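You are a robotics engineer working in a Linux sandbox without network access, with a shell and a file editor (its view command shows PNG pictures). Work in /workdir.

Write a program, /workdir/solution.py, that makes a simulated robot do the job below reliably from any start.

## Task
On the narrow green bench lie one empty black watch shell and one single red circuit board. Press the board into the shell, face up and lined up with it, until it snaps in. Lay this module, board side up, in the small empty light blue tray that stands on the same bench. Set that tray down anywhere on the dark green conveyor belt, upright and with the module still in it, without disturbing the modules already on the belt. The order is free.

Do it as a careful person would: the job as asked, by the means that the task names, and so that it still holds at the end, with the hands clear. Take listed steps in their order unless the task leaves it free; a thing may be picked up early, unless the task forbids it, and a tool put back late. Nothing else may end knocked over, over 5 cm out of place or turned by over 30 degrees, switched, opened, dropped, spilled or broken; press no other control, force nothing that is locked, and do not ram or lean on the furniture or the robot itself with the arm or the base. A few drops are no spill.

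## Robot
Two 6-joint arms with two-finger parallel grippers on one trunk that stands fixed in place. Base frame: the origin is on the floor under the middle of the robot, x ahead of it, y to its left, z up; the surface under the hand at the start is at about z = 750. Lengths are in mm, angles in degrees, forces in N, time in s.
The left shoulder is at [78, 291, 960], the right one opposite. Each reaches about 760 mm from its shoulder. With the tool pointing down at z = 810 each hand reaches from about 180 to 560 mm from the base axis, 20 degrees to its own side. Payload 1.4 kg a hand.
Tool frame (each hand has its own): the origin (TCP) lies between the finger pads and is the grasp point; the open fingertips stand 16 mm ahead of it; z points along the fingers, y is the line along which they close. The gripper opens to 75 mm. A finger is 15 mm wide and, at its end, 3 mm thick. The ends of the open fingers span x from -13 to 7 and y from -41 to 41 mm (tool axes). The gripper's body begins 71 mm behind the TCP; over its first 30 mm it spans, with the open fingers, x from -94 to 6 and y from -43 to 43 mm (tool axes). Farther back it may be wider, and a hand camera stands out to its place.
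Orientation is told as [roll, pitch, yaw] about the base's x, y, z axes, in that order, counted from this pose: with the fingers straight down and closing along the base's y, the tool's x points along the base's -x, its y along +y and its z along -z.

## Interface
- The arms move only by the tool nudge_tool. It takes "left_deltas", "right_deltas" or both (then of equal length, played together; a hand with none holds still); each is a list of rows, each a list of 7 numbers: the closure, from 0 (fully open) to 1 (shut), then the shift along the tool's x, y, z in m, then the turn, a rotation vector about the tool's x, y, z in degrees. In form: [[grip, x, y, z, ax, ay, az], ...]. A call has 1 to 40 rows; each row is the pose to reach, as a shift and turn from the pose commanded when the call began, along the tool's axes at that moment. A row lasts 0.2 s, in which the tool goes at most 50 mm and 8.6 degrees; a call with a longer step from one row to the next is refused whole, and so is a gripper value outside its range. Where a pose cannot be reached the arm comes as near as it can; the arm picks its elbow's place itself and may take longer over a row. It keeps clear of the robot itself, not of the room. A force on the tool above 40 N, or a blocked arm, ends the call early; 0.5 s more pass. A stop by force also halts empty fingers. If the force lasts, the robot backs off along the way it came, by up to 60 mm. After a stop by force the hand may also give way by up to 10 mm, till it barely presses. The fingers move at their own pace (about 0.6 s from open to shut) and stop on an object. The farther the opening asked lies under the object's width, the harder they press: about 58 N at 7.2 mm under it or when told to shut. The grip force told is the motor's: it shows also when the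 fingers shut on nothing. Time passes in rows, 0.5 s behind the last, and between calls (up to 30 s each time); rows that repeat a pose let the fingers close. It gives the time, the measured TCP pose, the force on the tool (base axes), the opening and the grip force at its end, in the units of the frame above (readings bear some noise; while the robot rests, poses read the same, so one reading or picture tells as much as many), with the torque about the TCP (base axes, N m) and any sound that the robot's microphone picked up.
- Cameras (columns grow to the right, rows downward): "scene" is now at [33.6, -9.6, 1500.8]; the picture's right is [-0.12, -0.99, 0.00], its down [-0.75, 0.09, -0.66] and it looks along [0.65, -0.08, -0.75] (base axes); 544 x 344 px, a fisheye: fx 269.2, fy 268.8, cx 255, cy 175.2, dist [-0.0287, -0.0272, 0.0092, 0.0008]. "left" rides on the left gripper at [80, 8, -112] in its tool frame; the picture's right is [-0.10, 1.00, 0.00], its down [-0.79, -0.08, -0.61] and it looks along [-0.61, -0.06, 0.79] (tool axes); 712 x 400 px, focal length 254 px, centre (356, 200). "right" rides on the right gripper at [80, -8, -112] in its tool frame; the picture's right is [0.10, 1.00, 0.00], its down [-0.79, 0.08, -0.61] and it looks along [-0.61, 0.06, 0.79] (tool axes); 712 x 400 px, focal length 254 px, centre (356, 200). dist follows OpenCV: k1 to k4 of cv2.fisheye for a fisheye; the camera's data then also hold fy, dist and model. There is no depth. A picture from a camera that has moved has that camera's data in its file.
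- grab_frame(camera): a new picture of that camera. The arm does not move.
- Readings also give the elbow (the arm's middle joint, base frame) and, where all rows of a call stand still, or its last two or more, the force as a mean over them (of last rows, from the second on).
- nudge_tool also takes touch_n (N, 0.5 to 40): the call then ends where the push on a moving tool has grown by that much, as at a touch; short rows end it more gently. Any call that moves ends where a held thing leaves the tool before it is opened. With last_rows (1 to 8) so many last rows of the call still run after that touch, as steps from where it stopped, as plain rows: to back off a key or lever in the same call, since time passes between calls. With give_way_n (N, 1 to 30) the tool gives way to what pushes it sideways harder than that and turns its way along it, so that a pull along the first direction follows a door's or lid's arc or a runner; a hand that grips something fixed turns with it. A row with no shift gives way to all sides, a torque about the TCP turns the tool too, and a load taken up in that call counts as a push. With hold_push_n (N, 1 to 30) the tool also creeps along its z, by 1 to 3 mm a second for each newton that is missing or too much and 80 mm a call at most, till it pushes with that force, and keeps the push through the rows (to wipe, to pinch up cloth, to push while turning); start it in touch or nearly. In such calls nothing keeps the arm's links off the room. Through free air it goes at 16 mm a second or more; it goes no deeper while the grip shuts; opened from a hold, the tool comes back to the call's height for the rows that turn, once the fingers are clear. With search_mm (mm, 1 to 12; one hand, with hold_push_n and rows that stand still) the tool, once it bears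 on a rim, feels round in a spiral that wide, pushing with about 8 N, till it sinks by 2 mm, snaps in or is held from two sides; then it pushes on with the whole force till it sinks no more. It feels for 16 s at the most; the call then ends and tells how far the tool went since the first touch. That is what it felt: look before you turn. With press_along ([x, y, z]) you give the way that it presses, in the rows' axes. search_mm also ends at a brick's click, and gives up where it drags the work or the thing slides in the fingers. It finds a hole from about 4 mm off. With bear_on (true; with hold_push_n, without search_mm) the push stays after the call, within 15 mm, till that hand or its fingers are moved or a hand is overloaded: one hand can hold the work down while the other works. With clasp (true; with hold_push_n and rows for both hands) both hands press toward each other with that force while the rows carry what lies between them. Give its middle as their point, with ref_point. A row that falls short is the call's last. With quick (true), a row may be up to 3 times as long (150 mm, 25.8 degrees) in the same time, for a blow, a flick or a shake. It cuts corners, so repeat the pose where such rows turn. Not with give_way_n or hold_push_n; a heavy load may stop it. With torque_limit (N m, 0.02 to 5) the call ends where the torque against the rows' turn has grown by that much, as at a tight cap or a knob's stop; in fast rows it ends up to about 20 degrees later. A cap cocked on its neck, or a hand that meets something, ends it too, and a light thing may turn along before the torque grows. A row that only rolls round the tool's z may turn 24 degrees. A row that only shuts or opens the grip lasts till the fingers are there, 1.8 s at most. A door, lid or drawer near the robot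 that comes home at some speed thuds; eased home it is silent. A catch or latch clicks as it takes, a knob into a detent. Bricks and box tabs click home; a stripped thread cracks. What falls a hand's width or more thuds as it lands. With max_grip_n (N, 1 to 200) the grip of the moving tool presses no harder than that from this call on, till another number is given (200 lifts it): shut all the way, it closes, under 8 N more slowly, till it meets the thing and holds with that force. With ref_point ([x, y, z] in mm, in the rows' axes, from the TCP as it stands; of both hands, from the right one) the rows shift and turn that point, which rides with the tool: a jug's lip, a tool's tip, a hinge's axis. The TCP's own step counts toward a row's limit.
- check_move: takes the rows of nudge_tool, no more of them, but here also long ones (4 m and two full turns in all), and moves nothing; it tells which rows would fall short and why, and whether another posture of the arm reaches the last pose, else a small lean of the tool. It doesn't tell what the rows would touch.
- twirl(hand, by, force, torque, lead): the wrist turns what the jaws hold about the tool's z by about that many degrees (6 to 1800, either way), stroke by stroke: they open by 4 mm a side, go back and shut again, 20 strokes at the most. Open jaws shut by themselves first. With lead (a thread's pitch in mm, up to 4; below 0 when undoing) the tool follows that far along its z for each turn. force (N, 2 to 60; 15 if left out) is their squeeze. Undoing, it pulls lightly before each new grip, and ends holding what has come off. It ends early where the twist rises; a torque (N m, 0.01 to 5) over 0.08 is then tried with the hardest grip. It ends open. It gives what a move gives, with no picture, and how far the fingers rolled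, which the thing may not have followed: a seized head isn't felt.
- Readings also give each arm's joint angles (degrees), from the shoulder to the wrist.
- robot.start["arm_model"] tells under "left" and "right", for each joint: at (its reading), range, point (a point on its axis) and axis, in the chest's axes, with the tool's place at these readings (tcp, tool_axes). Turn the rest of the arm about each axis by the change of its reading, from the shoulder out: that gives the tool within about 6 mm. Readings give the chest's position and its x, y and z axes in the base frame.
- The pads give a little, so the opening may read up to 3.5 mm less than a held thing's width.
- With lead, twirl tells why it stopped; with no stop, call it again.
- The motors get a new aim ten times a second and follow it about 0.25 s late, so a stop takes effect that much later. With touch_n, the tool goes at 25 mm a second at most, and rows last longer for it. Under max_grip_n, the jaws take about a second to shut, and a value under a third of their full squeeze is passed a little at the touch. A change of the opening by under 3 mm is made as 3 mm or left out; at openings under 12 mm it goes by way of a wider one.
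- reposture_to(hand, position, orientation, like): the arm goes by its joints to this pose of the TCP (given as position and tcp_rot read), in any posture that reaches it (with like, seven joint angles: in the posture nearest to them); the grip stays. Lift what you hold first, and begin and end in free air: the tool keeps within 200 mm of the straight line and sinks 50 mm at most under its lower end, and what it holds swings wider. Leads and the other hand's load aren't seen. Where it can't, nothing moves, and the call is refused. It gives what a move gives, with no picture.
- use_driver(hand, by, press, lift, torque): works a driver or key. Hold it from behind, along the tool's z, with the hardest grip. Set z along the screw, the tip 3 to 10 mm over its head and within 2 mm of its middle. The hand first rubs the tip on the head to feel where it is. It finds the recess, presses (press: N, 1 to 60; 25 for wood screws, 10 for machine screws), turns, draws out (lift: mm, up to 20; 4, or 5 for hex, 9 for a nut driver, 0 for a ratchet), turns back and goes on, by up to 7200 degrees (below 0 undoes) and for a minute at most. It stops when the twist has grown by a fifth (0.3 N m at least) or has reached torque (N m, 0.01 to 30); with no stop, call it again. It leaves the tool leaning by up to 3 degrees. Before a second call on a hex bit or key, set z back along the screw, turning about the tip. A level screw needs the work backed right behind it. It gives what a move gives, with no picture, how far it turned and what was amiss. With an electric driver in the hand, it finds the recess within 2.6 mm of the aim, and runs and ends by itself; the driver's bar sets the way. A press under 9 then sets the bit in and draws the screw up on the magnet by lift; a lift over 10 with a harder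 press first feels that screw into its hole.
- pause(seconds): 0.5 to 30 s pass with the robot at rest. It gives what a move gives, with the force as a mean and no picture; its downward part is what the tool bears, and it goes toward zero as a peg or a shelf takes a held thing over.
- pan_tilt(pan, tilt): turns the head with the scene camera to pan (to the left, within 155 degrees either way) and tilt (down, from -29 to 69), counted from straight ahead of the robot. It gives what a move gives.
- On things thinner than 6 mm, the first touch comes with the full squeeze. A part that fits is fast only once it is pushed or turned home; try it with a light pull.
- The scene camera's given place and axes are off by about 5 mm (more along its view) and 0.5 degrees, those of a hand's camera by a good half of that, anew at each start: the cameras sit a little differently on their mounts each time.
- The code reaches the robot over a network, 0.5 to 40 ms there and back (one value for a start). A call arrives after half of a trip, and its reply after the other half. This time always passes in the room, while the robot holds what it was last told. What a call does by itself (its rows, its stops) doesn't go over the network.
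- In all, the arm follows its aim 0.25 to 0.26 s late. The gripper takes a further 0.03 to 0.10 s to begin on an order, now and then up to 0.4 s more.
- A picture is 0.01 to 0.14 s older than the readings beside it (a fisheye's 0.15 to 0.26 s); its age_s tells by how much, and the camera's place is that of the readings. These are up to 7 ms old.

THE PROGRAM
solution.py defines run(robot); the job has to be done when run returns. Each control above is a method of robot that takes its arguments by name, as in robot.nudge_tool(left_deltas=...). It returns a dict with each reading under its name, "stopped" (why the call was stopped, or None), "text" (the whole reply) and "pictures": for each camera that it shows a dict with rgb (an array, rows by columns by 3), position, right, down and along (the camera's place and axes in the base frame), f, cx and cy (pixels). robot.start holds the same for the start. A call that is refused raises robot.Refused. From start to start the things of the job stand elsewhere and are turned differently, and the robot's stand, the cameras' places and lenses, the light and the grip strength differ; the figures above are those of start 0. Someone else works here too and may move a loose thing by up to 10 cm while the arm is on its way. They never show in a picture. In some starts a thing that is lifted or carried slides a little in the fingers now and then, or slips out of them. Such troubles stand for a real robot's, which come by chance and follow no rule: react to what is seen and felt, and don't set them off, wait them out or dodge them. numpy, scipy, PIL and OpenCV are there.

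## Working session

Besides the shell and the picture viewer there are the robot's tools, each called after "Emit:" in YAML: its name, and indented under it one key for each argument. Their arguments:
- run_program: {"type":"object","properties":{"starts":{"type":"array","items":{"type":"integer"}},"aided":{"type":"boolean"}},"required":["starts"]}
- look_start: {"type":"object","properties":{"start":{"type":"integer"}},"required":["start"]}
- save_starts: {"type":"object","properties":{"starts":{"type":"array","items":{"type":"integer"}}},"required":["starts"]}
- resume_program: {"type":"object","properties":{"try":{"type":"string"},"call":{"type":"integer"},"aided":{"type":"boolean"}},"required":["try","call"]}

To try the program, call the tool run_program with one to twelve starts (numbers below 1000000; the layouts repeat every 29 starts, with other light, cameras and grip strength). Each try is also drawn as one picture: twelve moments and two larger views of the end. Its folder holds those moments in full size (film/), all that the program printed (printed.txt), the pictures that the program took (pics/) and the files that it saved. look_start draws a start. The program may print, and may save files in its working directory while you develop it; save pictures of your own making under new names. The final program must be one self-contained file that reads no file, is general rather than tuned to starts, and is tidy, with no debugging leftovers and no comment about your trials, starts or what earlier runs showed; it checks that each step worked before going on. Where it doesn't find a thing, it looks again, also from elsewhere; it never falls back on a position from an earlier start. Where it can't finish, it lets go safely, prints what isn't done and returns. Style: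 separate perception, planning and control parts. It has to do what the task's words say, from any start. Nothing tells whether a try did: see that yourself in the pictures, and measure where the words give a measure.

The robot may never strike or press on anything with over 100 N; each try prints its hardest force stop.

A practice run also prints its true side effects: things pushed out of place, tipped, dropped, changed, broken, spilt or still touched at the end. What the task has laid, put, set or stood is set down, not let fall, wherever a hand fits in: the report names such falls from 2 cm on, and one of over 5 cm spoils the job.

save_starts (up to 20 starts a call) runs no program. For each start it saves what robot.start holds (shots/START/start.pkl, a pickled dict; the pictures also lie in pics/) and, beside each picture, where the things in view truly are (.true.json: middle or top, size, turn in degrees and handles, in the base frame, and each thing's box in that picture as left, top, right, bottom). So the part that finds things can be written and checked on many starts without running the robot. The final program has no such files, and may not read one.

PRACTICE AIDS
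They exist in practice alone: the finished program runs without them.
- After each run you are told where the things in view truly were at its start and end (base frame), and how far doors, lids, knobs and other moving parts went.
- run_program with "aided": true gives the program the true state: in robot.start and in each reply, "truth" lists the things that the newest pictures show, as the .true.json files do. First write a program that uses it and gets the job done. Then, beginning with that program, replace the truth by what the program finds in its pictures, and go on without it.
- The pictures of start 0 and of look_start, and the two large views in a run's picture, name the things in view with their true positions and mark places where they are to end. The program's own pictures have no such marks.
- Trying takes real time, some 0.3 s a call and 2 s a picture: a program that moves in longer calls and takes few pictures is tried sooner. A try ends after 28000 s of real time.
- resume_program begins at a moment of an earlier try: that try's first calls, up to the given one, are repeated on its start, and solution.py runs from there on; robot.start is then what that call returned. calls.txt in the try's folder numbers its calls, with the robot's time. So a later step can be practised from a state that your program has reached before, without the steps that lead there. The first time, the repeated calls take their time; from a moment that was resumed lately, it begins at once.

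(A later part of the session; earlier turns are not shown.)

```bash
cd /workdir && cat src/a_common.py src/b_shapes.py src/c_fit.py
```

```text
"""Press a circuit board into a watch shell, lay the module in the tray, set the tray on the belt.

Lengths are in mm, angles in degrees and poses are 4 x 4 matrices.
"""
from dataclasses import dataclass, field, replace

import cv2
import numpy as np
from scipy.spatial.transform import Rotation
from scipy.special import ndtr

BENCH_Z = 750.0
BELT_Z = 746.0
TIP_Z = 16.0
FULL_GAP = 75.0
HANDS = ("right", "left")


class Trouble(Exception):
    """A step did not work out."""


# --------------------------------------------------------------------------------------
# Geometry
# --------------------------------------------------------------------------------------

def shift(x=0.0, y=0.0, z=0.0):
    pose = np.eye(4)
    pose[:3, 3] = x, y, z
    return pose


def turn(x=0.0, y=0.0, z=0.0):
    """A turn about the fixed x, y and z axes, in that order."""
    pose = np.eye(4)
    pose[:3, :3] = Rotation.from_euler("xyz", [x, y, z], degrees=True).as_matrix()
    return pose


def from_twist(twist):
    """The pose for a shift and a rotation vector."""
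    pose = shift(*twist[:3])
    pose[:3, :3] = Rotation.from_rotvec(twist[3:], degrees=True).as_matrix()
    return pose


def to_twist(pose):
    return np.r_[pose[:3, 3], Rotation.from_matrix(pose[:3, :3]).as_rotvec(degrees=True)]


def inv(pose):
    return np.linalg.inv(pose)


def apply(pose, points):
    return np.asarray(points, float) @ pose[:3, :3].T + pose[:3, 3]


def yaw_of(pose):
    return float(np.degrees(np.arctan2(pose[1, 0], pose[0, 0])))


def tilt_of(pose):
    return float(np.degrees(np.arccos(np.clip(pose[2, 2], -1, 1))))


def levelled(pose, height):
    return shift(pose[0, 3], pose[1, 3], height) @ turn(z=yaw_of(pose))


def apart(first, second):
    """The level distance between two poses."""
    return norm(first[:2, 3] - second[:2, 3])


def wrap(angle, period=360.0):
    return (angle + period / 2) % period - period / 2


def norm(vector):
    return float(np.linalg.norm(vector))


def rectangle(x, y, length, width):
    return np.array([[-1, -1], [1, -1], [1, 1], [-1, 1]]) * [length / 2, width / 2] + [x, y]


def disc(x, y, radius, corners=10):
    angle = np.arange(corners) * 2 * np.pi / corners
    return np.c_[np.cos(angle), np.sin(angle)] * radius + [x, y]


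def rounded(length, width, radius):
    arcs = []
    for quarter, side in enumerate([(1, 1), (-1, 1), (-1, -1), (1, -1)]):
        angle = (np.linspace(0, 1, 4) + quarter) * np.pi / 2
        middle = np.array(side) * [length / 2 - radius, width / 2 - radius]
        arcs.append(np.c_[np.cos(angle), np.sin(angle)] * radius + middle)
    return np.vstack(arcs)


def at(outline, *heights):
    """The points of a flat outline at one or more heights."""
    return np.vstack([np.c_[outline, np.full(len(outline), z)] for z in heights])


DOWN = turn(y=180)


# --------------------------------------------------------------------------------------
# Perception: the shapes of the things
# --------------------------------------------------------------------------------------
# A shape is a list of convex layers (material, points, role), painted first to last.
# Layers with the role "inside" show only through the layer with the role "window".

SHELL_SIZE = np.array([38.6, 32.8, 8.5])
PCB_SIZE = np.array([32.0, 26.0])
PCB_SEAT_Z = 4.5
CELL = shift(32.0, 1.55, 1.07) @ turn(-1.8, 7.0, 8.25)
CELL_SIZE = np.array([19.2, 16.7, 3.75])
MOTOR = shift(-6.3, 22.7, 4.85) @ turn(x=23.5)
BOARD_AT_REST = shift(z=3.3) @ turn(0.5, -2.2)
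TRAY_SIZE = np.array([176.0, 112.0, 48.0])
TRAY_FLOOR = np.array([140.0, 76.0, 4.0])
TRAY_SLOPE = 15.0


def shell_shape():
    """Origin under the middle; x points away from the orange patch."""
    top, opening = rounded(37.3, 31.3, 6.3), rounded(34.7, 28.8, 4.5)
    body = np.vstack([at(rounded(38.1, 31.6, 6.3), 0), at(rounded(38.9, 33.0, 6.3), 6.2), at(top, 8.5)])
    layers = [("wall", body, ""), ("rim", at(top, 8.5), ""), ("inner", at(opening, 8.5), "window"),
              ("floor", at(opening, 1.5), "inside"),
              ("display", at(rectangle(0, 0, 27.6, 21.55), 2.7), "inside"),
              ("patch", at(rectangle(-8.77, 0, 7.8, 12.15), 2.8), "inside")]
    layers += [(f"glue{j}", at(rectangle(0, 13.05 * j, 24.4, 1.8), 4.0), "inside") for j in (-1, 1)]
    layers += [(f"stud{i}{j}", at(disc(16.5 * i, 13.45 * j, 0.9), 8.83), "")
               for i in (-1, 1) for j in (-1, 1)]
    return layers


def board_shape(role=""):
    """Origin on the middle of the red face; x points to the battery cell."""
    outline = np.array([[-16, -13.05], [16, -13.05], [16, 13.05], [-10.95, 13.05], [-16, 8.0]])
    pads = rectangle(-2.04, -4.06, 15.5, 3.76)
    parts = [("pcb", at(outline, -0.8, 0)), ("pink", at(rectangle(10.9, 6.8, 8.5, 3.85), 0)),
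             ("print", at(rectangle(5.54, -1.68, 6.6, 2.2), 0))]
    for x, y in ((-13.24, -10.24), (12.26, 10.38), (-13.17, 10.12)):
        parts += [("ring", at(disc(x, y, 1.46), 0)), ("hole", at(disc(x, y, 0.6, 6), 0))]
    parts += [("chip", at(rectangle(-1.8, 1.58, 5.0, 5.0), 0, 0.5)),
              ("chip", at(rectangle(7.73, -6.73, 2.55, 2.55), 0, 0.6)),
              ("plug", at(rectangle(-12.64, -0.97, 2.74, 11.35), 0, 1.67)),
              ("plug", at(rectangle(-1.64, -9.89, 7.3, 2.6), 0, 1.53)),
              ("chip", at(pads, 0, 1.45)), ("pads", at(pads, 1.45)),
              ("can", at(rectangle(4.18, 7.23, 3.07, 3.07), 0, 1.0)),
              ("can", at(rectangle(11.18, 5.17, 3.6, 4.36), 0, 2.2)),
              ("blob", at(disc(12.83, -0.22, 2.67), 1.07))]
    cell = rectangle(0, 0, *CELL_SIZE[:2])
    return [(material, points, role) for material, points in parts] + [
        ("cell side", apply(CELL, at(cell, -CELL_SIZE[2], 0)), ""),
        ("cell", apply(CELL, at(cell, 0)), ""),
        ("tape", apply(CELL, at(rectangle(-6.98, 0, 5.24, CELL_SIZE[1]), 0)), ""),
        ("motor side", apply(MOTOR, at(disc(0, 0, 4.34, 12), -2.7, 0)), ""),
        ("motor", apply(MOTOR, at(disc(0, 0, 3.94, 12), 0)), "")]


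def tray_shape():
    """Origin under the middle; x runs along the long side."""
    body = np.vstack([at(rounded(148, 84, 3), 0), at(rounded(168, 104, 3), 43)])
    return [("tray side", body, ""), ("lip", at(rounded(*TRAY_SIZE[:2], 8), 43, 47.5), ""),
            ("tray wall", at(rounded(164, 100, 2), TRAY_SIZE[2]), "window"),
            ("tray floor", at(rectangle(0, 0, *TRAY_FLOOR[:2]), TRAY_FLOOR[2]), "inside")]


def placed(shape, pose):
    return [(material, apply(pose, points), role) for material, points, role in shape]


def finger_section(gap, side, levels):
    """Corners of a piece of finger; a level is (tool z, far x, thickness)."""
    return np.array([[x, side * (gap / 2 + y), z]
                     for z, far, thick in levels for x in (7.0, far) for y in (0.5, 0.5 + thick)])


FINGER_LEVELS = [(TIP_Z, -4.5, 2.15), (-10.0, -28.0, 6.75), (-60.0, -94.0, 24.0)]


def fingertip_shape(gap):
    return [(f"finger{side}", finger_section(gap, side, FINGER_LEVELS[:2]), "") for side in (-1, 1)]


def corners_of(shape):
    return np.vstack([points for _, points, _ in shape])


SHELL, TRAY, SEATED_BOARD = shell_shape(), tray_shape(), board_shape("inside")
BOARD = placed(board_shape(), BOARD_AT_REST)
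MODULE = SHELL + placed(SEATED_BOARD, shift(z=PCB_SEAT_Z))

COLOURS = {material: np.array(colour, float) for colour, materials in [
    ((15, 20, 18), "wall, inner, floor"), ((45, 48, 48), "rim, motor, cell side"),
    ((125, 122, 135), "display, glue-1, glue1, motor side"), ((183, 131, 71), "patch, ring"),
    ((235, 220, 170), "stud-1-1, stud-11, stud1-1, stud11"), ((180, 80, 88), "pcb"),
    ((215, 160, 160), "pink, hole"), ((80, 36, 38), "chip"), ((223, 171, 123), "pads"),
    ((240, 238, 238), "plug, print, can, cell"), ((116, 146, 194), "blob"), ((230, 206, 77), "tape"),
    ((5, 100, 170), "tray side"), ((15, 135, 235), "lip, tray wall"), ((45, 140, 240), "tray floor"),
] for material in materials.split(", ")}


# --------------------------------------------------------------------------------------
# Perception: pictures, and fitting shapes to them
# --------------------------------------------------------------------------------------

@dataclass
class Photo:
    """A picture, the pose of its camera and the mask of the pixels that count."""
    rgb: np.ndarray
    pose: np.ndarray
    focal: np.ndarray
    centre: np.ndarray
    dist: np.ndarray = None
    free: np.ndarray = None

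    def project(self, points):
        local = apply(inv(self.pose), points)
        radius = np.hypot(local[..., 0], local[..., 1])[..., None] + 1e-9
        if self.dist is None:
            return local[..., :2] / np.maximum(local[..., 2:], 1.0) * self.focal + self.centre
        angle = np.arctan2(radius, local[..., 2:])
        angle = angle * (1 + sum(k * angle ** (2 * i + 2) for i, k in enumerate(self.dist)))
        return local[..., :2] / radius * angle * self.focal + self.centre

    def hull(self, points, margin=0):
        """The mask of the pixels that show the convex hull of the points."""
        mask = np.zeros(self.free.shape, np.uint8)
        pixels = np.clip(self.project(points), -3000, 3000)
        cv2.fillConvexPoly(mask, cv2.convexHull(np.round(pixels * 8).astype(np.int32)), 1, shift=3)
        return cv2.dilate(mask, np.ones((2 * margin + 1,) * 2)) > 0

    def without(self, clouds, margin=1):
        """The same photo with the hulls of some clouds of points masked out."""
        hidden = np.any([self.hull(points, margin) for points in clouds], axis=0)
        return replace(self, free=self.free & ~hidden)


@dataclass
class Body:
    """A shape, its supposed pose and how far that may be off along and about its own axes."""
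    shape: list
    pose: np.ndarray
    doubt: tuple = (20, 20, 20, 4, 4, 20)


@dataclass
class Match:
    """Fitted poses, the mean misfit of the pixels, and the colour and seen area of each material."""
    poses: list
    misfit: float
    colour: dict = field(default_factory=dict)
    area: dict = field(default_factory=dict)

    @property
    def pose(self):
        return self.poses[0]


def coverage(corners, size, blur):
    """How much of each pixel the blurred convex hull of the corners covers: (slices, shares)."""
    hull = corners[cv2.convexHull(corners.astype(np.float32), returnPoints=False)[:, 0]]
    low = np.maximum(np.floor(hull.min(0) - 3 * blur).astype(int), 0)
    high = np.minimum(np.ceil(hull.max(0) + 3 * blur).astype(int) + 1, size[::-1])
    if (high <= low).any() or len(hull) < 3:
        return (slice(0, 0), slice(0, 0)), np.zeros((0, 0))
    edges = np.roll(hull, -1, 0) - hull
    inward = np.c_[-edges[:, 1], edges[:, 0]] / (np.linalg.norm(edges, axis=1)[:, None] + 1e-9)
    across = inward[:, :1] * (np.arange(low[0], high[0]) - hull[:, :1])
    along = inward[:, 1:] * (np.arange(low[1], high[1]) - hull[:, 1:])
    depth = (across[:, None, :] + along[:, :, None]).min(0)
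    return (slice(low[1], high[1]), slice(low[0], high[0])), ndtr(depth / blur)


def paint(layers, materials, size):
    """Each material's share of each pixel and what is left; a layer is (material, role, slices, shares)."""
    shares, rest, window = np.zeros((len(materials),) + size), np.ones(size), np.zeros(size)
    for _, role, box, share in layers:
        if role == "window":
            window[box] = share
    for material, role, box, share in reversed(layers):
        share = (np.minimum(share, window[box]) if role == "inside" else share) * rest[box]
        shares[materials.index(material)][box] += share
        rest[box] -= share
    return shares, rest


class ShapeFit:
    """Moves bodies until their painted image matches a photo.

    Each material takes the even colour that fits best, so the light does not matter.
    """
    LENS_BLUR = 0.73
    OUTLIER = 40.0
    PIXEL_NOISE = 40.0
    PROBES = np.array([0.03, 0.03, 0.03, 0.1, 0.1, 0.1])
    WIDE, NARROW = (4, 4, 3, 2, 2, 1, 1, 0, 0, 0), (2, 1, 1, 0, 0, 0)

    def __init__(self, photo, bodies):
        self.photo, self.bodies = photo, bodies
        self.materials = sorted({layer[0] for body in bodies for layer in body.shape})

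    def run(self, softening=WIDE):
        """One Gauss-Newton step for each softening, the blur in pixels that widens its reach."""
        poses = [body.pose for body in self.bodies]
        stiffness = 1 / np.concatenate([body.doubt for body in self.bodies]).astype(float) ** 2
        for soft in softening:
            if not self._compare(poses, soft):
                return Match(poses, np.inf)
            slopes = self._slopes(poses) / (self.PIXEL_NOISE * (1 + soft))
            errors = self.errors / (self.PIXEL_NOISE * (1 + soft))
            strayed = np.concatenate([to_twist(inv(b.pose) @ p) for b, p in zip(self.bodies, poses)])
            step = np.linalg.solve(slopes.T @ slopes + np.diag(stiffness),
                                   slopes.T @ errors - stiffness * strayed)
            poses = [pose @ from_twist(part) for pose, part in zip(poses, step.reshape(-1, 6))]
        if not self._compare(poses, 0):
            return Match(poses, np.inf)
        return Match(poses, self.misfit, dict(zip(self.materials, self.colours)),
                     dict(zip(self.materials, self.basis.sum(0))))

    def _layers(self, body, pose):
        counts = np.cumsum([len(points) for _, points, _ in body.shape])[:-1]
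        pixels = self.photo.project(apply(pose, corners_of(body.shape)))
        return [(material, role) + coverage(corners - self.corner, self.size, self.LENS_BLUR)
                for (material, _, role), corners in zip(body.shape, np.split(pixels, counts))]

    def _paint(self, layers_of_bodies):
        """One image of shares for each material, then some for a smooth background."""
        shares, rest = paint(sum(layers_of_bodies, []), self.materials, self.size)
        return np.moveaxis(np.concatenate([shares, rest * self.ramps]), 0, -1)

    def _sample(self, image):
        """The pixels in use, softened among themselves."""
        if not self.soft:
            return image[self.used]
        masked = np.dstack([image * self.used[..., None], self.used]).astype(np.float32)
        masked = cv2.GaussianBlur(masked, (0, 0), self.soft)[self.used].astype(float)
        return masked[:, :-1] / masked[:, -1:]

    def _compare(self, poses, soft):
        """Paint the bodies, choose the colours and weigh the pixels. False if too little is seen."""
        points = np.vstack([apply(pose, corners_of(body.shape)) for body, pose in zip(self.bodies, poses)])
        pixels, margin = self.photo.project(points), 4 + 2 * soft
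        low = np.maximum(np.floor(pixels.min(0) - margin), 0).astype(int)
        high = np.minimum(np.ceil(pixels.max(0) + margin), self.photo.rgb.shape[1::-1]).astype(int)
        if (high - low < 8).any():
            return False
        box = slice(low[1], high[1]), slice(low[0], high[0])
        self.corner, self.size, self.soft = low, (high[1] - low[1], high[0] - low[0]), soft
        y, x = np.mgrid[-1:1:self.size[0] * 1j, -1:1:self.size[1] * 1j]
        self.ramps = np.array([np.ones(self.size), x, y, x * y, x * x, y * y])
        self.layers = [self._layers(body, pose) for body, pose in zip(self.bodies, poses)]
        self.painted = self._paint(self.layers)
        covered = (self.painted[..., len(self.materials)] < 0.7).astype(np.uint8)
        self.used = (cv2.dilate(covered, np.ones((2 * margin - 1,) * 2)) > 0) & self.photo.free[box]
        if self.used.sum() < 60:
            return False
        self.basis, image = self._sample(self.painted), self._sample(self.photo.rgb[box].astype(float))
        weights = np.ones(len(image))
        for _ in range(3):
            weighted = self.basis.T * weights
            self.solver = np.linalg.solve(weighted @ self.basis + 1e-2 * np.eye(len(weighted)), weighted)
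            self.colours = self.solver @ image
            errors = image - self.basis @ self.colours
            excess = (errors ** 2).sum(1) / self.OUTLIER ** 2
            weights = 1 / (1 + excess)
        self.roots = np.sqrt(weights)[:, None]
        self.errors, self.misfit = (errors * self.roots).ravel(), float(np.log1p(excess).mean())
        return True

    def _slopes(self, poses):
        columns, colours = [], np.clip(self.colours, -60, 300)
        for index, (body, pose) in enumerate(zip(self.bodies, poses)):
            for probe in np.diag(self.PROBES):
                layers = list(self.layers)
                layers[index] = self._layers(body, pose @ from_twist(probe))
                change = self._sample((self._paint(layers) - self.painted) @ colours / probe.sum())
                columns.append(((change - self.basis @ (self.solver @ change)) * self.roots).ravel())
        return np.array(columns).T


def nominal_mount(hand):
    """The pose of a hand's camera in its tool frame, as designed."""
    side = 1 if hand == "right" else -1
    axes = [[0.0975 * side, 0.9952, 0], [-0.7869, 0.0771 * side, -0.6122], [-0.6093, 0.0597 * side, 0.7907]]
    mount = shift(80, -7.85 * side, -112)
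    mount[:3, :3] = Rotation.from_matrix(np.array(axes).T).as_matrix()
    return mount


def photo_from(picture, pose=None):
    if pose is None:
        pose = shift(*picture["position"])
        pose[:3, :3] = np.array([picture["right"], picture["down"], picture["along"]]).T
    focal = np.array([picture["f"], picture.get("fy", picture["f"])])
    centre = np.array([picture["cx"], picture["cy"]]) - 0.5
    rgb = np.asarray(picture["rgb"])
    return Photo(rgb, pose, focal, centre, picture.get("dist"), np.ones(rgb.shape[:2], bool))


def hand_photo(picture, tool, mount, gap):
    """A hand camera's picture, with the gripper masked out."""
    parts = [finger_section(gap, side, levels)
             for side in (-1, 1) for levels in (FINGER_LEVELS[:2], FINGER_LEVELS[1:])]
    parts.append(at(rectangle(-43, 0, 104, 126), -51, -100))
    return photo_from(picture, tool @ mount).without([apply(tool, part) for part in parts])


def fit_mount(shots, mount):
    """Correct a camera's place by where it sees its own fingertips; shots are (picture, gap)."""
    rays = []
    for picture, gap in shots:
        for layer in fingertip_shape(gap):
            photo, tip = photo_from(picture, mount), layer[1][0]
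            column, row = np.round(photo.project(tip)).astype(int)
            photo.free[:] = False
            photo.free[row - 14:row + 24, column - 20:column + 20] = True
            match = ShapeFit(photo, [Body([layer], np.eye(4), (3, 3, 0.01, 0.01, 0.01, 0.01))]).run()
            if match.misfit < 0.25:
                ray = apply(match.pose, tip) - mount[:3, 3]
                rays.append((tip, np.eye(3) - np.outer(ray, ray) / (ray @ ray)))
    if len(rays) < 4:
        return None
    leash = np.eye(3) * (0.1 / 2.5) ** 2
    place = np.linalg.solve(sum(across for _, across in rays) + leash,
                            sum(across @ tip for tip, across in rays) + leash @ mount[:3, 3])
    if max(norm(across @ (tip - place)) for tip, across in rays) > 0.6:
        return None
    return shift(*(place - mount[:3, 3])) @ mount
```

```bash
cd /workdir && cat src/d_search.py src/e_layout.py src/f_chain.py src/g_things.py
```

```text
# --------------------------------------------------------------------------------------
# Perception: searching a picture for a shape
# --------------------------------------------------------------------------------------

def is_green(rgb):
    red, green, blue = np.moveaxis(rgb.astype(float), -1, 0)
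    return (green > 1.15 * red + 4) & (green > 0.88 * blue)


def is_blue(rgb):
    red, green, blue = np.moveaxis(rgb.astype(float), -1, 0)
    return (blue > 1.15 * green + 10) & (blue > 1.7 * red + 10)


def is_red(rgb):
    red, green, blue = np.moveaxis(rgb.astype(float), -1, 0)
    return (red > 1.15 * green + 6) & (red > blue)


class TopView:
    """A photo redrawn as a level plane would look from above. Columns run along x, rows along y."""

    def __init__(self, photo, low, high, height, scale):
        self.eye, self.height, self.scale = photo.pose[:3, 3], height, scale
        self.x, self.y = np.meshgrid(np.arange(low[0], high[0], scale), np.arange(low[1], high[1], scale))
        pixels = photo.project(np.dstack([self.x, self.y, np.full_like(self.x, height)])).astype(np.float32)
        self.rgb = cv2.remap(photo.rgb, pixels, None, cv2.INTER_LINEAR).astype(np.float32)
        self.seen = cv2.remap(photo.free.astype(np.uint8), pixels, None, cv2.INTER_NEAREST) > 0

    def shadow(self, points):
        """Where points come to lie in the plane, seen from the camera."""
        return (self.eye + (points - self.eye) * (self.height - self.eye[2]) / (points[:, 2:] - self.eye[2]))[:, :2]

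    def blobs(self, mask, bridge, least_area):
        """The places of the pixels of each patch of a mask, with small gaps in it bridged."""
        joined = cv2.dilate(mask.astype(np.uint8), np.ones((int(bridge / self.scale) | 1,) * 2))
        count, labels = cv2.connectedComponents(joined)
        patches = [mask & (labels == label) for label in range(1, count)]
        return [np.c_[self.x[patch], self.y[patch]] for patch in patches
                if patch.sum() * self.scale ** 2 >= least_area]


def sketch(view, shape, pose, radius, blur):
    """The shape in its usual colours, round its origin in a top view: (colours, coverage)."""
    size = (2 * radius + 1,) * 2
    layers = [(material, role) + coverage((view.shadow(points) - pose[:2, 3]) / view.scale + radius, size, blur)
              for material, points, role in placed(shape, pose)]
    materials = sorted({layer[0] for layer in shape})
    shares, rest = paint(layers, materials, size)
    return np.tensordot(shares, [COLOURS[material] for material in materials], (0, 0)), 1 - rest


def contrast(rgb, ground):
    """How colours differ from the ground's, by ratios, and more in hue than in brightness."""
    ratios = np.log((rgb + 30) / (ground + 30))
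    return (ratios - 0.72 * ratios.mean(-1, keepdims=True)).astype(np.float32)


def search(photo, shape, near, reach, is_ground=is_green, allowed=None):
    """The place and yaw at which a shape that lies flat looks most like the photo: (pose, likeness).

    It looks within reach of the point near, whose height is that of the ground.
    """
    points = corners_of(shape)
    extent = np.linalg.norm(points[:, :2], axis=1).max() + 1.5 * points[:, 2].max()
    footprint = norm(near - photo.pose[:3, 3]) / photo.focal[0]
    scale = max(extent / 45, 0.7 * footprint)
    radius, blur = int(extent / scale) + 4, max(0.9 * footprint / scale, 0.8)
    half = np.asarray(reach) + radius * scale
    view = TopView(photo, near[:2] - half, near[:2] + half + scale, near[2], scale)
    bare, best = is_ground(view.rgb) & view.seen, (shift(*near), 0.0)
    if bare.sum() < 50:
        return best
    ground = np.median(view.rgb[bare], axis=0)
    long_bar = np.ones((int(2.4 * extent / scale) | 1, 1), np.uint8)
    rails = cv2.morphologyEx((view.seen & ~bare).astype(np.uint8), cv2.MORPH_OPEN, long_bar, borderValue=0)
    seen = (view.seen & (cv2.dilate(rails, np.ones((3, 3))) == 0)).astype(np.float32)
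    image = contrast(cv2.GaussianBlur(view.rgb, (0, 0), 0.6), ground) * seen[..., None]
    energy, trust = (image ** 2).sum(-1), 0.25 + 0.75 * seen
    x, y = view.x[radius:-radius, radius:-radius], view.y[radius:-radius, radius:-radius]
    open_to = 1.0 if allowed is None else allowed(x, y)
    for yaw in range(-180, 180, 10):
        colours, cover = sketch(view, shape, shift(*near) @ turn(z=yaw), radius, blur)
        template = contrast(colours + (1 - cover[..., None]) * ground, ground)
        area = cv2.dilate((cover > 0.3).astype(np.float32), np.ones((5, 5)))
        likeness = open_to * 2 * cv2.matchTemplate(image, template, cv2.TM_CCORR) / (
            cv2.matchTemplate(energy, area, cv2.TM_CCORR)
            + cv2.matchTemplate(trust, (template ** 2).sum(-1), cv2.TM_CCORR))
        spot = np.unravel_index(likeness.argmax(), likeness.shape)
        if likeness[spot] > best[1]:
            best = shift(x[spot], y[spot], near[2]) @ turn(z=yaw), float(likeness[spot])
    return best


def blue_outline(photo, shrink=3):
    """A smaller photo that shows only what is blue, for fitting the tray by its outline."""
    size = np.array(photo.rgb.shape[1::-1]) // shrink

    def small(mask):
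        return cv2.resize(mask[:size[1] * shrink, :size[0] * shrink].astype(np.float32), tuple(size),
                          interpolation=cv2.INTER_AREA)

    return Photo(100 * small(is_blue(photo.rgb))[..., None], photo.pose, photo.focal / shrink,
                 (photo.centre + 0.5) / shrink - 0.5, photo.dist, small(photo.free) > 0.99)


def refine(photo, shape, pose, doubt, softening=ShapeFit.WIDE):
    """The best pose of a shape near a guess."""
    if shape is TRAY:
        photo, shape = blue_outline(photo), [("tray", points, "") for _, points, _ in TRAY[:2]]
    return ShapeFit(photo, [Body(shape, pose, doubt)]).run(softening)


# --------------------------------------------------------------------------------------
# Perception: the furniture
# --------------------------------------------------------------------------------------

@dataclass
class Box:
    pose: np.ndarray
    half: np.ndarray

    @staticmethod
    def between(low, high):
        low, high = np.array(low, float), np.array(high, float)
        return Box(shift(*(low + high) / 2), (high - low) / 2)

    @staticmethod
    def over(places, height, margin):
        """A box that stands on the bench and covers some places."""
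        return Box.between(np.r_[places.min(0) - margin, BENCH_Z - 20],
                           np.r_[places.max(0) + margin, BENCH_Z + height])


class Layout:
    """The bench, the belt and what stands in the way, from a picture of the head camera.

    Going forward: the bench begins at edge, the rail at rail and the belt at belt.
    """
    BEAM_Z = (1074.0, 1200.0)
    BIN_HEIGHT = 70.0
    POST_WIDTH = 44.0
    WIDTH = 520.0

    def __init__(self, photo):
        view = self._view_of(photo)
        green = np.r_[False, is_green(view.rgb)[np.abs(view.y[:, 0]) < 400].mean(0) > 0.3, False]
        strips = view.x[0, 0] + view.scale * (np.flatnonzero(np.diff(green)).reshape(-1, 2) - 0.5)
        strips = strips[strips[:, 1] - strips[:, 0] > 40]
        if len(strips) < 2:
            raise Trouble("the bench and the belt are not in view")
        (self.edge, self.rail), self.belt = strips[0], strips[1, 0]
        self.boxes = [Box.between((self.belt - 4, -2000, self.BEAM_Z[0]), (1200, 2000, self.BEAM_Z[1]))]
        self.bins = []

    def on_bench(self, x, y, margin=0.0):
        inside = (x > self.edge + margin) & (x < self.rail - margin) & (np.abs(y) < self.WIDTH)
        return inside & self.outside_bins(x, y)

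    def outside_bins(self, x, y):
        outside = True
        for box in self.bins:
            outside = outside & ((np.abs(x - box.pose[0, 3]) > box.half[0]) | (np.abs(y - box.pose[1, 3]) > box.half[1]))
        return outside

    def add_tall_things(self, photo):
        """The bins and the post, from a photo with the tray masked out."""
        view = self._view_of(photo)
        rim_scale = 1 - self.BIN_HEIGHT / (view.eye[2] - BENCH_Z)
        for places in view.blobs(is_blue(view.rgb) & view.seen & (view.x < self.belt + 60), 20, 1500):
            rim = view.eye[:2] + (places - view.eye[:2]) * rim_scale
            self.bins.append(Box.over(np.vstack([places, rim]), self.BIN_HEIGHT, 0))
        grey = (np.ptp(view.rgb, axis=-1) < 0.3 * view.rgb.max(-1)) & (view.rgb.min(-1) > 60)
        behind = (view.x > self.belt + 8) & (view.x < self.belt + 30) & self.outside_bins(view.x, view.y)
        middle = (self.rail + self.belt) / 2
        for places in view.blobs(grey & behind & view.seen, 0, 300):
            rays = places - view.eye[:2]
            y = view.eye[1] + np.median(rays[:, 1] / rays[:, 0]) * (middle - view.eye[0])
            self.boxes.append(Box.over(np.array([[middle, y]]), 800, self.POST_WIDTH / 2))
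        self.boxes += self.bins

    def add_low_things(self, photo):
        """Tools on the bench and modules on the belt, from a photo with the job's things masked out."""
        view = self._view_of(photo)
        tools = view.seen & ~is_green(view.rgb) & self.on_bench(view.x, view.y, 12)
        modules = view.seen & is_red(view.rgb) & (view.x > self.belt + 10) & self.outside_bins(view.x, view.y)
        self.boxes += [Box.over(places, 12, 5) for places in view.blobs(tools, 15, 150)]
        self.boxes += [Box.over(places, 30, 45) for places in view.blobs(modules, 15, 60)]

    @staticmethod
    def _view_of(photo):
        return TopView(photo, (120, -640), (800, 640), BENCH_Z, 2.5)


# --------------------------------------------------------------------------------------
# Planning: kinematics
# --------------------------------------------------------------------------------------

class Chain:
    """Closed-form kinematics of one arm.

    The joints are: the turn of the arm's plane, the shoulder, the elbow, the wrist's pitch,
    its sway out of the plane and the tool's roll. A pitch is counted forward from straight up.
    """

    def __init__(self, model, chest):
        foot, shoulder, _, elbow, wrist, sway, _ = np.array(model["point"]) + chest
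        tool = shift(*(np.array(model["tcp"]) + chest))
        tool[:3, :3] = np.array(model["tool_axes"]).T
        axis = np.array(model["axis"][5])
        hub = sway + axis * ((wrist - sway) @ axis)
        self.foot = np.r_[foot[:2], shoulder[2]]
        self.offset = norm((shoulder - foot)[:2])
        self.upper, self.fore, self.neck = norm(elbow - shoulder), norm(wrist - elbow), norm(hub - wrist)
        self.hub = apply(inv(tool), hub)
        bend = np.degrees(np.arccos((elbow - shoulder) @ (wrist - elbow) / self.upper / self.fore))
        crank = model["at"][3] - bend
        self.limits = np.array([(-90, 90), model["range"][1], np.array(model["range"][3]) - crank,
                                np.array(model["range"][4]) + crank, (-88, 88), model["range"][6]])

    def forward(self, joints):
        base, shoulder, elbow, wrist, sway, roll = joints
        return (shift(*self.foot) @ turn(z=base) @ shift(self.offset) @ turn(y=shoulder)
                @ shift(z=self.upper) @ turn(y=elbow) @ shift(z=self.fore) @ turn(y=wrist)
                @ shift(z=self.neck) @ turn(x=-sway) @ turn(z=roll) @ shift(*-self.hub))

    def solve(self, poses):
        """The joint angles for one or many tool poses. Too far a pose gives a straight elbow."""
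        x, z = poses[..., :3, 0], poses[..., :3, 2]
        hub = poses[..., :3, :3] @ self.hub + poses[..., :3, 3] - self.foot
        base = np.arctan2(hub[..., 1], hub[..., 0])
        out = np.stack([np.cos(base), np.sin(base), 0 * base], -1)
        pitch = np.arctan2((z * out).sum(-1), z[..., 2]) % (2 * np.pi)
        sway = np.arcsin(np.clip(np.cross(out, z)[..., 2], -1, 1))
        pivot = out * np.cos(pitch)[..., None] - np.multiply.outer(np.sin(pitch), [0, 0, 1])
        roll = np.arctan2((np.cross(pivot, x) * z).sum(-1), (pivot * x).sum(-1))
        ahead = (hub * out).sum(-1) - self.offset - self.neck * np.sin(pitch)
        above = hub[..., 2] - self.neck * np.cos(pitch)
        cosine = (ahead ** 2 + above ** 2 - self.upper ** 2 - self.fore ** 2) / (2 * self.upper * self.fore)
        elbow = np.arccos(np.clip(cosine, -1, 1))
        shoulder = np.arctan2(ahead, above) - np.arctan2(self.fore * np.sin(elbow),
                                                         self.upper + self.fore * np.cos(elbow))
        return np.degrees(np.stack([base, shoulder, elbow, pitch - shoulder - elbow, sway, roll], -1))

    def links(self, joints):
        """The places of shoulder, elbow, wrist and hub, and the axis of the sway."""
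        angles = np.radians(joints)
        base, pitches = angles[..., :1], np.cumsum(angles[..., 1:4], -1)
        out = np.concatenate([np.cos(base), np.sin(base), 0 * base], -1)

        def heading(pitch):
            return out * np.sin(pitch)[..., None] + np.multiply.outer(np.cos(pitch), [0, 0, 1])

        places = [self.foot + self.offset * out]
        for index, length in enumerate((self.upper, self.fore, self.neck)):
            places.append(places[-1] + length * heading(pitches[..., index]))
        return places + [heading(pitches[..., 2] - np.pi / 2)]

    def slack(self, joints):
        """How many degrees the joint that is nearest to a limit has left."""
        return np.minimum(joints - self.limits[:, 0], self.limits[:, 1] - joints).min(-1)

    def line(self, start, goal, step, angle=6.0):
        """Poses along a straight line, turned by way of the joints, so that none passes a limit."""
        first, last = self.solve(start), self.solve(goal)
        change = last - first
        sweep = abs(change[0] - change[5]) + abs(change[1:4].sum()) + abs(change[4])
        count = int(np.ceil(max(norm(goal[:3, 3] - start[:3, 3]) / step, sweep / min(angle, step), 1)))
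        poses = []
        for share in np.arange(1, count) / count:
            poses.append(self.forward(first + share * change))
            poses[-1][:3, 3] = start[:3, 3] + share * (goal[:3, 3] - start[:3, 3])
        return poses + [goal]


# --------------------------------------------------------------------------------------
# Planning: the things of the job, and where to take hold of them
# --------------------------------------------------------------------------------------

def outline_points(corners, spacing, *heights):
    """Points along the edges of a polygon, at some heights."""
    sides = [np.linspace(first, last, int(np.ceil(norm(last - first) / spacing)), endpoint=False)
             for first, last in zip(corners, np.roll(corners, -1, 0))]
    return at(np.vstack(sides), *heights)


@dataclass(eq=False)
class Thing:
    """A loose thing. Its origin lies on the ground; pose is None while it has not been seen.

    The grasps are poses of the tool in its frame, each with a cost. Held, it leaves the fingers
    open by about width; they come to it opened by play more.
    """
    name: str
    shape: list
    grasps: list
    width: float
    play: float
    squeeze: float
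    walls: list = None
    pose: np.ndarray = None

    def __post_init__(self):
        corners = corners_of(self.shape)
        bounds = Box.between(corners.min(0), corners.max(0))
        self.walls = self.walls or [bounds]
        self.opening = self.width + self.play
        self.points = outline_points(rectangle(*bounds.pose[:2, 3], *2 * bounds.half[:2]),
                                     max(bounds.half[0] / 3, 16), 0, corners[:, 2].max())

    def boxes(self):
        return [] if self.pose is None else [Box(self.pose @ wall.pose, wall.half) for wall in self.walls]


def pinch(place, yaw, height):
    """Fingers pointing down, their tips over a place. At yaw 0 the camera is on the side of -x."""
    return shift(*place, height) @ turn(z=yaw) @ shift(1.25, 0, TIP_Z) @ DOWN


SEATING = shift(z=PCB_SEAT_Z) @ inv(BOARD_AT_REST)
CELL_YAW = yaw_of(CELL)
CELL_GRASPS = [(pinch(CELL[:2, 3], CELL_YAW, 1.0), 0.0),
               (pinch(apply(CELL, [2.5, 0, 0])[:2], CELL_YAW + 180, 1.0), 0.15)]
PRESSES = [(pinch((0, 0), yaw, PCB_SEAT_Z + 2.5), cost)
           for yaw, cost in ((0, 0.0), (180, 0.05), (90, 0.05), (-90, 0.05))]


def make_things():
    """The shell, the board, the module that they become, and the tray."""
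    shell = Thing("shell", SHELL, [(pinch((0, 0), yaw, 3.0), 0.0) for yaw in (0, 90, 180, -90)], 35.5, 19, 12)
    board = Thing("board", BOARD, CELL_GRASPS, 16, 13, 20)
    module = Thing("module", MODULE, [(SEATING @ grasp, cost) for grasp, cost in CELL_GRASPS], 16, 13, 20)
    walls, grasps = [], []
    for yaw in (0, 90, 180, -90):
        out, length = TRAY_SIZE[:2] if yaw % 180 == 0 else TRAY_SIZE[1::-1]
        lip = turn(z=yaw) @ shift(out / 2 - 3.5, 0, TRAY_SIZE[2] - 5) @ turn(y=TRAY_SLOPE)
        walls.append(Box(lip @ shift(z=-19), np.array([3, length / 2, 25])))
        leans = ((0, 0.0), (18, 0.02)) if length > out else ((0, 0.1),)
        grasps += [(lip @ turn(z=side) @ turn(y=lean) @ DOWN, cost) for side in (-90, 90) for lean, cost in leans]
    return shell, board, module, Thing("tray", TRAY, grasps, 4, 30, 30, walls)


def gripper_points(gap):
    """Points on the outside of the gripper and its camera, in the tool frame."""
    levels, fars, thicks = np.array(FINGER_LEVELS[::-1]).T
    points = []
    for z in (TIP_Z, 5, -10, -26, -43, -60):
        far, y = np.interp(z, levels, fars), gap / 2 + np.interp(z, levels, thicks)
        points += [(x, side * y, z) for x in np.linspace(7, far, 2 + int(-far / 35)) for side in (-1, 1)]
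    body = outline_points(rectangle(-44, 0, 100, 120), 50, -75)
    return np.vstack([points, body, outline_points(rectangle(70, 0, 70, 56), 40, -100)])
```

```bash
cd /workdir && cat src/h_plan.py src/i_scene.py
```

```text
# --------------------------------------------------------------------------------------
# Planning: clearance, routes and the choice of hand, grasp and place
# --------------------------------------------------------------------------------------

@dataclass
class Plan:
    """Which hand takes a thing how, the pose to bring it to, and how awkward all that is."""
    hand: str
    grasp: np.ndarray
    goal: np.ndarray
    cost: float


def distance_to(boxes, points):
    """From points to the nearest box; negative inside of one."""
    points, nearest = points.astype(np.float32), np.full(points.shape[:-1], 100.0, np.float32)
    for box in boxes:
        frame = inv(box.pose).astype(np.float32)
        near = np.abs(points[..., 1] - box.pose[1, 3]) < np.abs(box.pose[1, :3]) @ box.half + 70
        beyond = np.abs(points[near] @ frame[:3, :3].T + frame[:3, 3]) - box.half.astype(np.float32)
        gaps = np.sqrt((np.maximum(beyond, 0) ** 2).sum(-1)) + np.minimum(beyond.max(-1), 0)
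        nearest[near] = np.minimum(nearest[near], gaps)
    return nearest


def arm_balls(chain, joints):
    """The middles of the balls that make up an arm from the elbow on."""
    _, elbow, wrist, hub, axis = chain.links(joints)
    return np.stack([elbow + share * (wrist - elbow) for share in np.linspace(0, 1, 9)]
                    + [hub + length * axis for length in (0, 28, 56)], -2)


def unease(ease):
    """A cost that is 1 with no room at all and fades with more of it."""
    return np.exp(-np.maximum(ease, -40) / 6.0)


def grid_poses(xs, ys, yaws, height):
    turns = [turn(z=yaw) for yaw in yaws]
    return np.array([shift(x, y, height) @ turned for x in xs for y in ys for turned in turns])


class Planner:
    """Chooses moves by their ease: the least room, in mm, to any obstacle or limit of the arm."""
    ARM_RADIUS = 35.0
    AMPLE = 20.0
    EXTRA_MOVE = 0.3
    TOO_AWKWARD = 2.5
    VIEWING = shift(34, 0, 30) @ SEATING

    def __init__(self, chains, layout, things):
        self.chains, self.layout, self.things = chains, layout, things

    def obstacles(self, *ignored):
        return self.layout.boxes + [box for thing in self.things if thing not in ignored for box in thing.boxes()]

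    def ease(self, hand, tools, points, boxes):
        """The ease of tool poses; the points, in the tool frame, are the gripper and its load."""
        chain = self.chains[hand]
        joints = chain.solve(tools)
        ease = np.minimum(chain.slack(joints) - 2, 0.6 * (joints[..., 2] - 20))
        possible = ease > -5
        tools, balls = tools[possible], arm_balls(chain, joints[possible])
        places = points @ np.swapaxes(tools[:, :3, :3], 1, 2) + tools[:, None, :3, 3]
        room = np.minimum(distance_to(boxes, places).min(-1), distance_to(boxes, balls).min(-1) - self.ARM_RADIUS)
        ease[possible] = np.minimum(ease[possible], room)
        return np.where(possible, ease, -40)

    @staticmethod
    def outfit(gap, thing=None, held=None):
        """The points of the gripper and of what it holds."""
        return gripper_points(gap) if thing is None else np.vstack([gripper_points(gap), apply(held, thing.points)])

    def access(self, thing, hand, grasp, poses, loaded, ignored=()):
        """The cost of coming down to a thing at some poses, or of coming down with it."""
        lifts = np.array([shift(z=lift) for lift in ((0, 22) if thing.shape is TRAY else (0, 28, 56))])
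        points = self.outfit(thing.opening, thing if loaded else None, inv(grasp))
        boxes = self.obstacles(thing, *ignored)
        return unease(self.ease(hand, lifts[:, None] @ poses @ grasp, points, boxes).min(0))

    def table(self, thing, poses, loaded, ignored=()):
        """The access costs by hand and grasp (rows) and by pose (columns)."""
        return np.array([self.access(thing, hand, grasp, poses, loaded, ignored) + cost / 2
                         for hand in HANDS for grasp, cost in thing.grasps])

    def transfer(self, thing, goals, goal_costs=0.0):
        """The best way to bring a thing to one of the goals in one go."""
        costs = self.table(thing, thing.pose[None], False) + self.table(thing, goals, True) + goal_costs
        row, column = np.unravel_index(costs.argmin(), costs.shape)
        hand, grasp = divmod(row, len(thing.grasps))
        return Plan(HANDS[hand], thing.grasps[grasp][0], goals[column], float(costs[row, column]))

    def onward(self, thing, spots, goals, goal_costs=0.0, ignored=()):
        """For each spot, the cost of bringing a thing from there to one of the goals."""
        arrival = (self.table(thing, goals, True, ignored) + goal_costs).min(1, keepdims=True)
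        return (self.table(thing, spots, False, ignored) + arrival).min(0)

    def spots(self, thing):
        """Poses on the bench, and a cost for being far from where the thing is."""
        margin = 75 if thing.shape is TRAY else 62
        poses = grid_poses(np.linspace(self.layout.edge + margin, self.layout.rail - margin + 15, 4),
                           np.arange(-300, 301, 30), range(-180, 180, 30), BENCH_Z)
        turned = np.abs(wrap(np.array([yaw_of(pose) for pose in poses]) - yaw_of(thing.pose)))
        return poses, np.linalg.norm(poses[:, :2, 3] - thing.pose[:2, 3], axis=1) / 3000 + turned / 4000

    def next_move(self, thing, goals, goal_costs=0.0):
        """A move to a goal or, if that is much better, to a spot from which to go on: (plan, is it the last)."""
        direct = self.transfer(thing, goals, goal_costs)
        if direct.cost > 2 * self.EXTRA_MOVE:
            spots, detour = self.spots(thing)
            relay = self.transfer(thing, spots, detour + self.onward(thing, spots, goals, goal_costs))
            if relay.cost + self.EXTRA_MOVE < direct.cost:
                return relay, False
        return direct, True

    def in_tray(self, module, tray):
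        """Poses of the module on the tray's floor, with a cost for lying off its middle."""
        middle = inv(shift(*module.walls[0].pose[:2, 3]))
        places = [(x, yaw) for x in (-10, 0, 10, 20) for yaw in (-15, 0, 15)]
        poses = [tray.pose @ turn(z=end) @ shift(-x, 0, TRAY_FLOOR[2]) @ turn(z=yaw) @ middle
                 for end in (0, 180) for x, yaw in places]
        return np.array(poses), np.array([abs(x) / 600 for x, _ in places] * 2)

    def on_belt(self, tray):
        """Poses of the tray wholly on the belt, with a cost for being near its edge or far away."""
        poses, costs = [], []
        for yaw in range(-180, 180, 10):
            depth = np.abs(turn(z=yaw)[0, :2]) @ TRAY_SIZE[:2] / 2
            for margin, cost in ((14, 0.12), (22, 0.04), (30, 0.0)):
                for y in range(-360, 361, 30):
                    poses.append(shift(self.layout.belt + depth + margin, y, BELT_Z) @ turn(z=yaw))
                    costs.append(cost + abs(y - tray.pose[1, 3]) / 5000)
        return np.array(poses), np.array(costs)

    def insertion(self, hand, board, shell, sites):
        """The cost of putting the board into the shell at some sites."""
        grasp = board.grasps[0][0]
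        return np.maximum(*[self.access(board, hand, grasp, sites @ pose, True, (shell,))
                            for pose in (SEATING, shift(z=-20) @ self.VIEWING)])

    def prepare(self, shell, board, module, tray):
        """The hand for the assembly, and a move that it needs first: (hand, thing, plan) or (hand, None, None)."""
        grasp = board.grasps[0][0]
        picks = {hand: self.access(board, hand, grasp, board.pose[None], False, (shell,))[0] for hand in HANDS}
        spots, detour = self.spots(shell)
        sites = np.concatenate([shell.pose[None], spots])
        onward = self.onward(module, sites, *self.in_tray(module, tray), ignored=(shell, board))
        costs = {hand: self.insertion(hand, board, shell, sites) + min(picks[hand], 1.0)
                 + np.minimum(onward, onward.min() + 0.8 * self.EXTRA_MOVE) for hand in HANDS}
        hand = min(HANDS, key=lambda hand: costs[hand].min())
        blocking = self.access(board, hand, grasp, board.pose[None], False)[0] - picks[hand]
        plan = self.transfer(shell, spots, detour + costs[hand][1:])
        if plan.cost + self.EXTRA_MOVE < costs[hand][0] + blocking:
            return hand, shell, plan
        if picks[hand] > 2 * self.EXTRA_MOVE:
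            spots, detour = self.spots(board)
            plan = self.transfer(board, spots, detour + self.access(board, hand, grasp, spots, False))
            if plan.cost < picks[hand] + 0.5:
                return hand, board, plan
        return hand, None, None

    def press(self, module, *parts):
        """The hand and the pose of its shut fingers, in the module's frame, for pressing the board home."""
        plans = [Plan(hand, pose, module.pose,
                      cost + 0.05 * HANDS.index(hand) + self.access(module, hand, pose, module.pose[None], False, parts)[0])
                 for hand in HANDS for pose, cost in PRESSES]
        return min(plans, key=lambda plan: plan.cost)

    def hover(self, hand, tool, points, boxes, lifts):
        """The first of some lifts over a tool pose that leaves room, or else the one that leaves most."""
        poses = np.array([shift(z=lift) @ tool for lift in lifts])
        return poses[np.minimum(self.ease(hand, poses, points, boxes), 12).argmax()]

    def route(self, hand, start, goal, points, boxes, floor):
        """Poses from start to goal that stay as low as the obstacles and a floor let them: (poses, ease).

        Where the straight way is tight, it takes one that bends toward the robot.
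        """
        chain = self.chains[hand]
        boxes = boxes + [Box.between((-2000, -2000, 0), (2000, 2000, floor))]
        line = [start] + chain.line(start, goal, 25)
        ways = [(line, 0.0)]
        for pull in (0, 40, 90):
            for share in (0.5, 0.2, 0.8, 0.0, 1.0):
                bend = line[round(share * (len(line) - 1))].copy()
                bend[0, 3] = min(start[0, 3], goal[0, 3]) - pull
                ways.append(([start] + chain.line(start, bend, 25) + chain.line(bend, goal, 25), 0.03 + pull / 500))
        best = None
        for way, cost in ways:
            if best is None or cost < best[0]:
                poses, ease = self._lifted(hand, np.array(way), points, boxes)
                cost += unease(ease).max() + unease(ease).mean()
                if best is None or cost < best[0]:
                    best = cost, poses, ease.min()
        corners = [start, *best[1], goal]
        return [pose for first, last in zip(corners, corners[1:])
                for pose in chain.line(first, last, 32, 7.5) if not np.allclose(first, last)], best[2]

    def _lifted(self, hand, poses, points, boxes):
        """The poses of a way, each raised as far as it or its neighbours need, and their ease."""
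        lifts, steps = np.arange(0, 131, 6.0), np.arange(len(poses))
        eases = self.ease(hand, np.array([shift(z=lift) for lift in lifts])[:, None] @ poses, points, boxes)
        needed = lifts[(np.minimum(eases, self.AMPLE) - 0.05 * lifts[:, None]).argmax(0)]
        poses[:, 2, 3] += (needed - 14 * np.abs(steps[:, None] - steps)).max(1)
        return poses, self.ease(hand, poses, points, boxes)


# --------------------------------------------------------------------------------------
# Perception: where the things are
# --------------------------------------------------------------------------------------

LIKE_ENOUGH = 0.68
ROUGH, CLOSE, IN_HAND, TRACKED = (6, 6, 12, 4, 4, 8), (4, 4, 4, 2, 2, 4), (3, 3, 3, 4, 4, 4), (2, 2, 1, 0.4, 0.4, 1)


def same_end(pose, former):
    """Of the two poses in which the tray looks the same, the one like its former pose."""
    return pose @ turn(z=180) if abs(wrap(yaw_of(pose) - yaw_of(former))) > 90 else pose


def clouds_of(shape, pose):
    """The clouds of points whose hulls hide what a board or module hides, with its wires."""
    wires = [at(rectangle(-6, 16, 8, 12), 3, 7), at(rectangle(19, 1, 10, 10), 3, 7)]
    return [apply(pose, points) for points in [layer[1] for layer in shape] + wires]


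def is_seated(offset):
    """Whether the board lies in the shell's pocket, from its twist away from where it snaps in."""
    return norm(offset[:2]) < 1.6 and offset[2] < 3.4 and norm(offset[3:5]) < 7 and abs(offset[5]) < 4


class Scene:
    """What is known of the things of the job."""

    def __init__(self):
        self.things = self.shell, self.board, self.module, self.tray = make_things()
        self.layout, self.snapped = None, False

    def in_play(self):
        return [self.tray, self.module] if self.snapped else [self.tray, self.board, self.shell]

    def in_tray(self, thing):
        if thing is self.tray or thing.pose is None or self.tray.pose is None:
            return False
        return (np.abs((inv(self.tray.pose) @ thing.pose)[:2, 3]) < TRAY_FLOOR[:2] / 2 + 5).all()

    def board_on_shell(self):
        if self.board.pose is None or self.shell.pose is None:
            return False
        points = np.vstack([self.board.points, [0, 0, 4]])
        return distance_to(self.shell.boxes(), apply(self.board.pose, points)).min() < 1

    def tray_on_belt(self):
        base = apply(self.tray.pose, at(rectangle(0, 0, *TRAY_FLOOR[:2] + 8), 0))
        return base[:, 0].min() > self.layout.belt + 6

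    def ground_under(self, thing):
        return is_blue if self.in_tray(thing) else is_green

    def survey(self, photo):
        """Find everything in a picture of the whole bench. Gives the things that are not in it."""
        first = self.layout is None
        layout = Layout(photo) if first else self.layout
        middle, missing = np.array([(layout.edge + layout.rail) / 2, 0, BENCH_Z]), []
        for thing in self.in_play():
            pose = self._find(photo, thing, layout, middle)
            if pose is not None:
                unmoved = thing is not self.tray and thing.pose is not None and apart(pose, thing.pose) < 12
                thing.pose = shift(*pose[:3, 3]) @ turn(z=yaw_of(thing.pose if unmoved else pose))
                if thing is self.tray and first:
                    layout.add_tall_things(photo.without([apply(pose, thing.points)], 3))
                if not (thing is self.tray and self.snapped):
                    photo = photo.without([apply(pose, corners_of(thing.shape))], 2)
            elif not (thing is self.shell and self.board_on_shell()):
                missing.append(thing)
                if thing is self.tray:
                    return missing
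        if first:
            layout.add_low_things(photo)
            self.layout = layout
        return missing

    def _find(self, photo, thing, layout, middle):
        if thing is self.tray:
            pose, _ = search(photo, TRAY, middle + [100, 0, 0], (230, layout.WIDTH), allowed=layout.outside_bins)
            pose, likeness = search(photo, TRAY, pose[:3, 3], 30)
            return pose if likeness > LIKE_ENOUGH else None
        if thing is self.module:
            pose, likeness = search(photo, MODULE, self.tray.pose[:3, 3] + [0, 0, TRAY_FLOOR[2]], 70, is_blue,
                                    lambda x, y: distance_to([Box(self.tray.pose, TRAY_FLOOR / 2)],
                                                             np.dstack([x, y, 0 * x + BENCH_Z])) < 5)
            if likeness > LIKE_ENOUGH:
                return pose
            photo = photo.without([apply(self.tray.pose, corners_of(TRAY))], 2)
        pose, likeness = search(photo, thing.shape, middle, (160, layout.WIDTH),
                                allowed=lambda x, y: layout.on_bench(x, y, -30) & (x > layout.edge))
        return pose if likeness > LIKE_ENOUGH else None

    def spot(self, photo, thing, near):
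        """Look for a thing on the bench in a hand's picture. True if it is there."""
        others = [apply(other.pose, other.points) for other in self.in_play()
                  if other is not thing and other.pose is not None]
        pose, likeness = search(photo.without(others, 8) if others else photo, thing.shape, near, 130,
                                allowed=self.layout.on_bench)
        if likeness > LIKE_ENOUGH:
            thing.pose = pose
        return likeness > LIKE_ENOUGH

    def check(self, photo, load):
        """Make sure that nothing that the head camera sees has been moved."""
        lying = [thing for thing in self.in_play() if thing is not load and not self.in_tray(thing)]
        if not self.snapped and load is not self.board and self.board_on_shell():
            lying.remove(self.shell)
        for thing in lying:
            outline = photo.hull(apply(thing.pose, corners_of(thing.shape)), 2)
            if photo.free[outline].mean() < (0.6 if thing is self.tray else 0.95):
                continue
            others = [apply(other.pose, corners_of(other.shape)) for other in lying if other is not thing]
            pose, likeness = search(photo.without(others) if others else photo, thing.shape, thing.pose[:3, 3], 60)
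            if likeness < 0.6 or apart(pose, thing.pose) > 28:
                raise Trouble(f"the {thing.name} is no longer where it was")

    def locate(self, photo, thing):
        """The exact pose of a thing in a hand's picture. It has to lie about as it was thought to."""
        pose, likeness = search(photo, thing.shape, thing.pose[:3, 3], 45, self.ground_under(thing))
        if likeness < 0.6 or apart(pose, thing.pose) > 35:
            raise Trouble(f"the {thing.name} is not under the hand")
        pose = refine(photo, thing.shape, same_end(pose, thing.pose) if thing is self.tray else pose, ROUGH).pose
        if abs(wrap(yaw_of(pose) - yaw_of(thing.pose))) > 20:
            thing.pose = thing.pose @ turn(z=yaw_of(pose) - yaw_of(thing.pose))
            raise Trouble(f"the {thing.name} is turned another way")
        return pose
```

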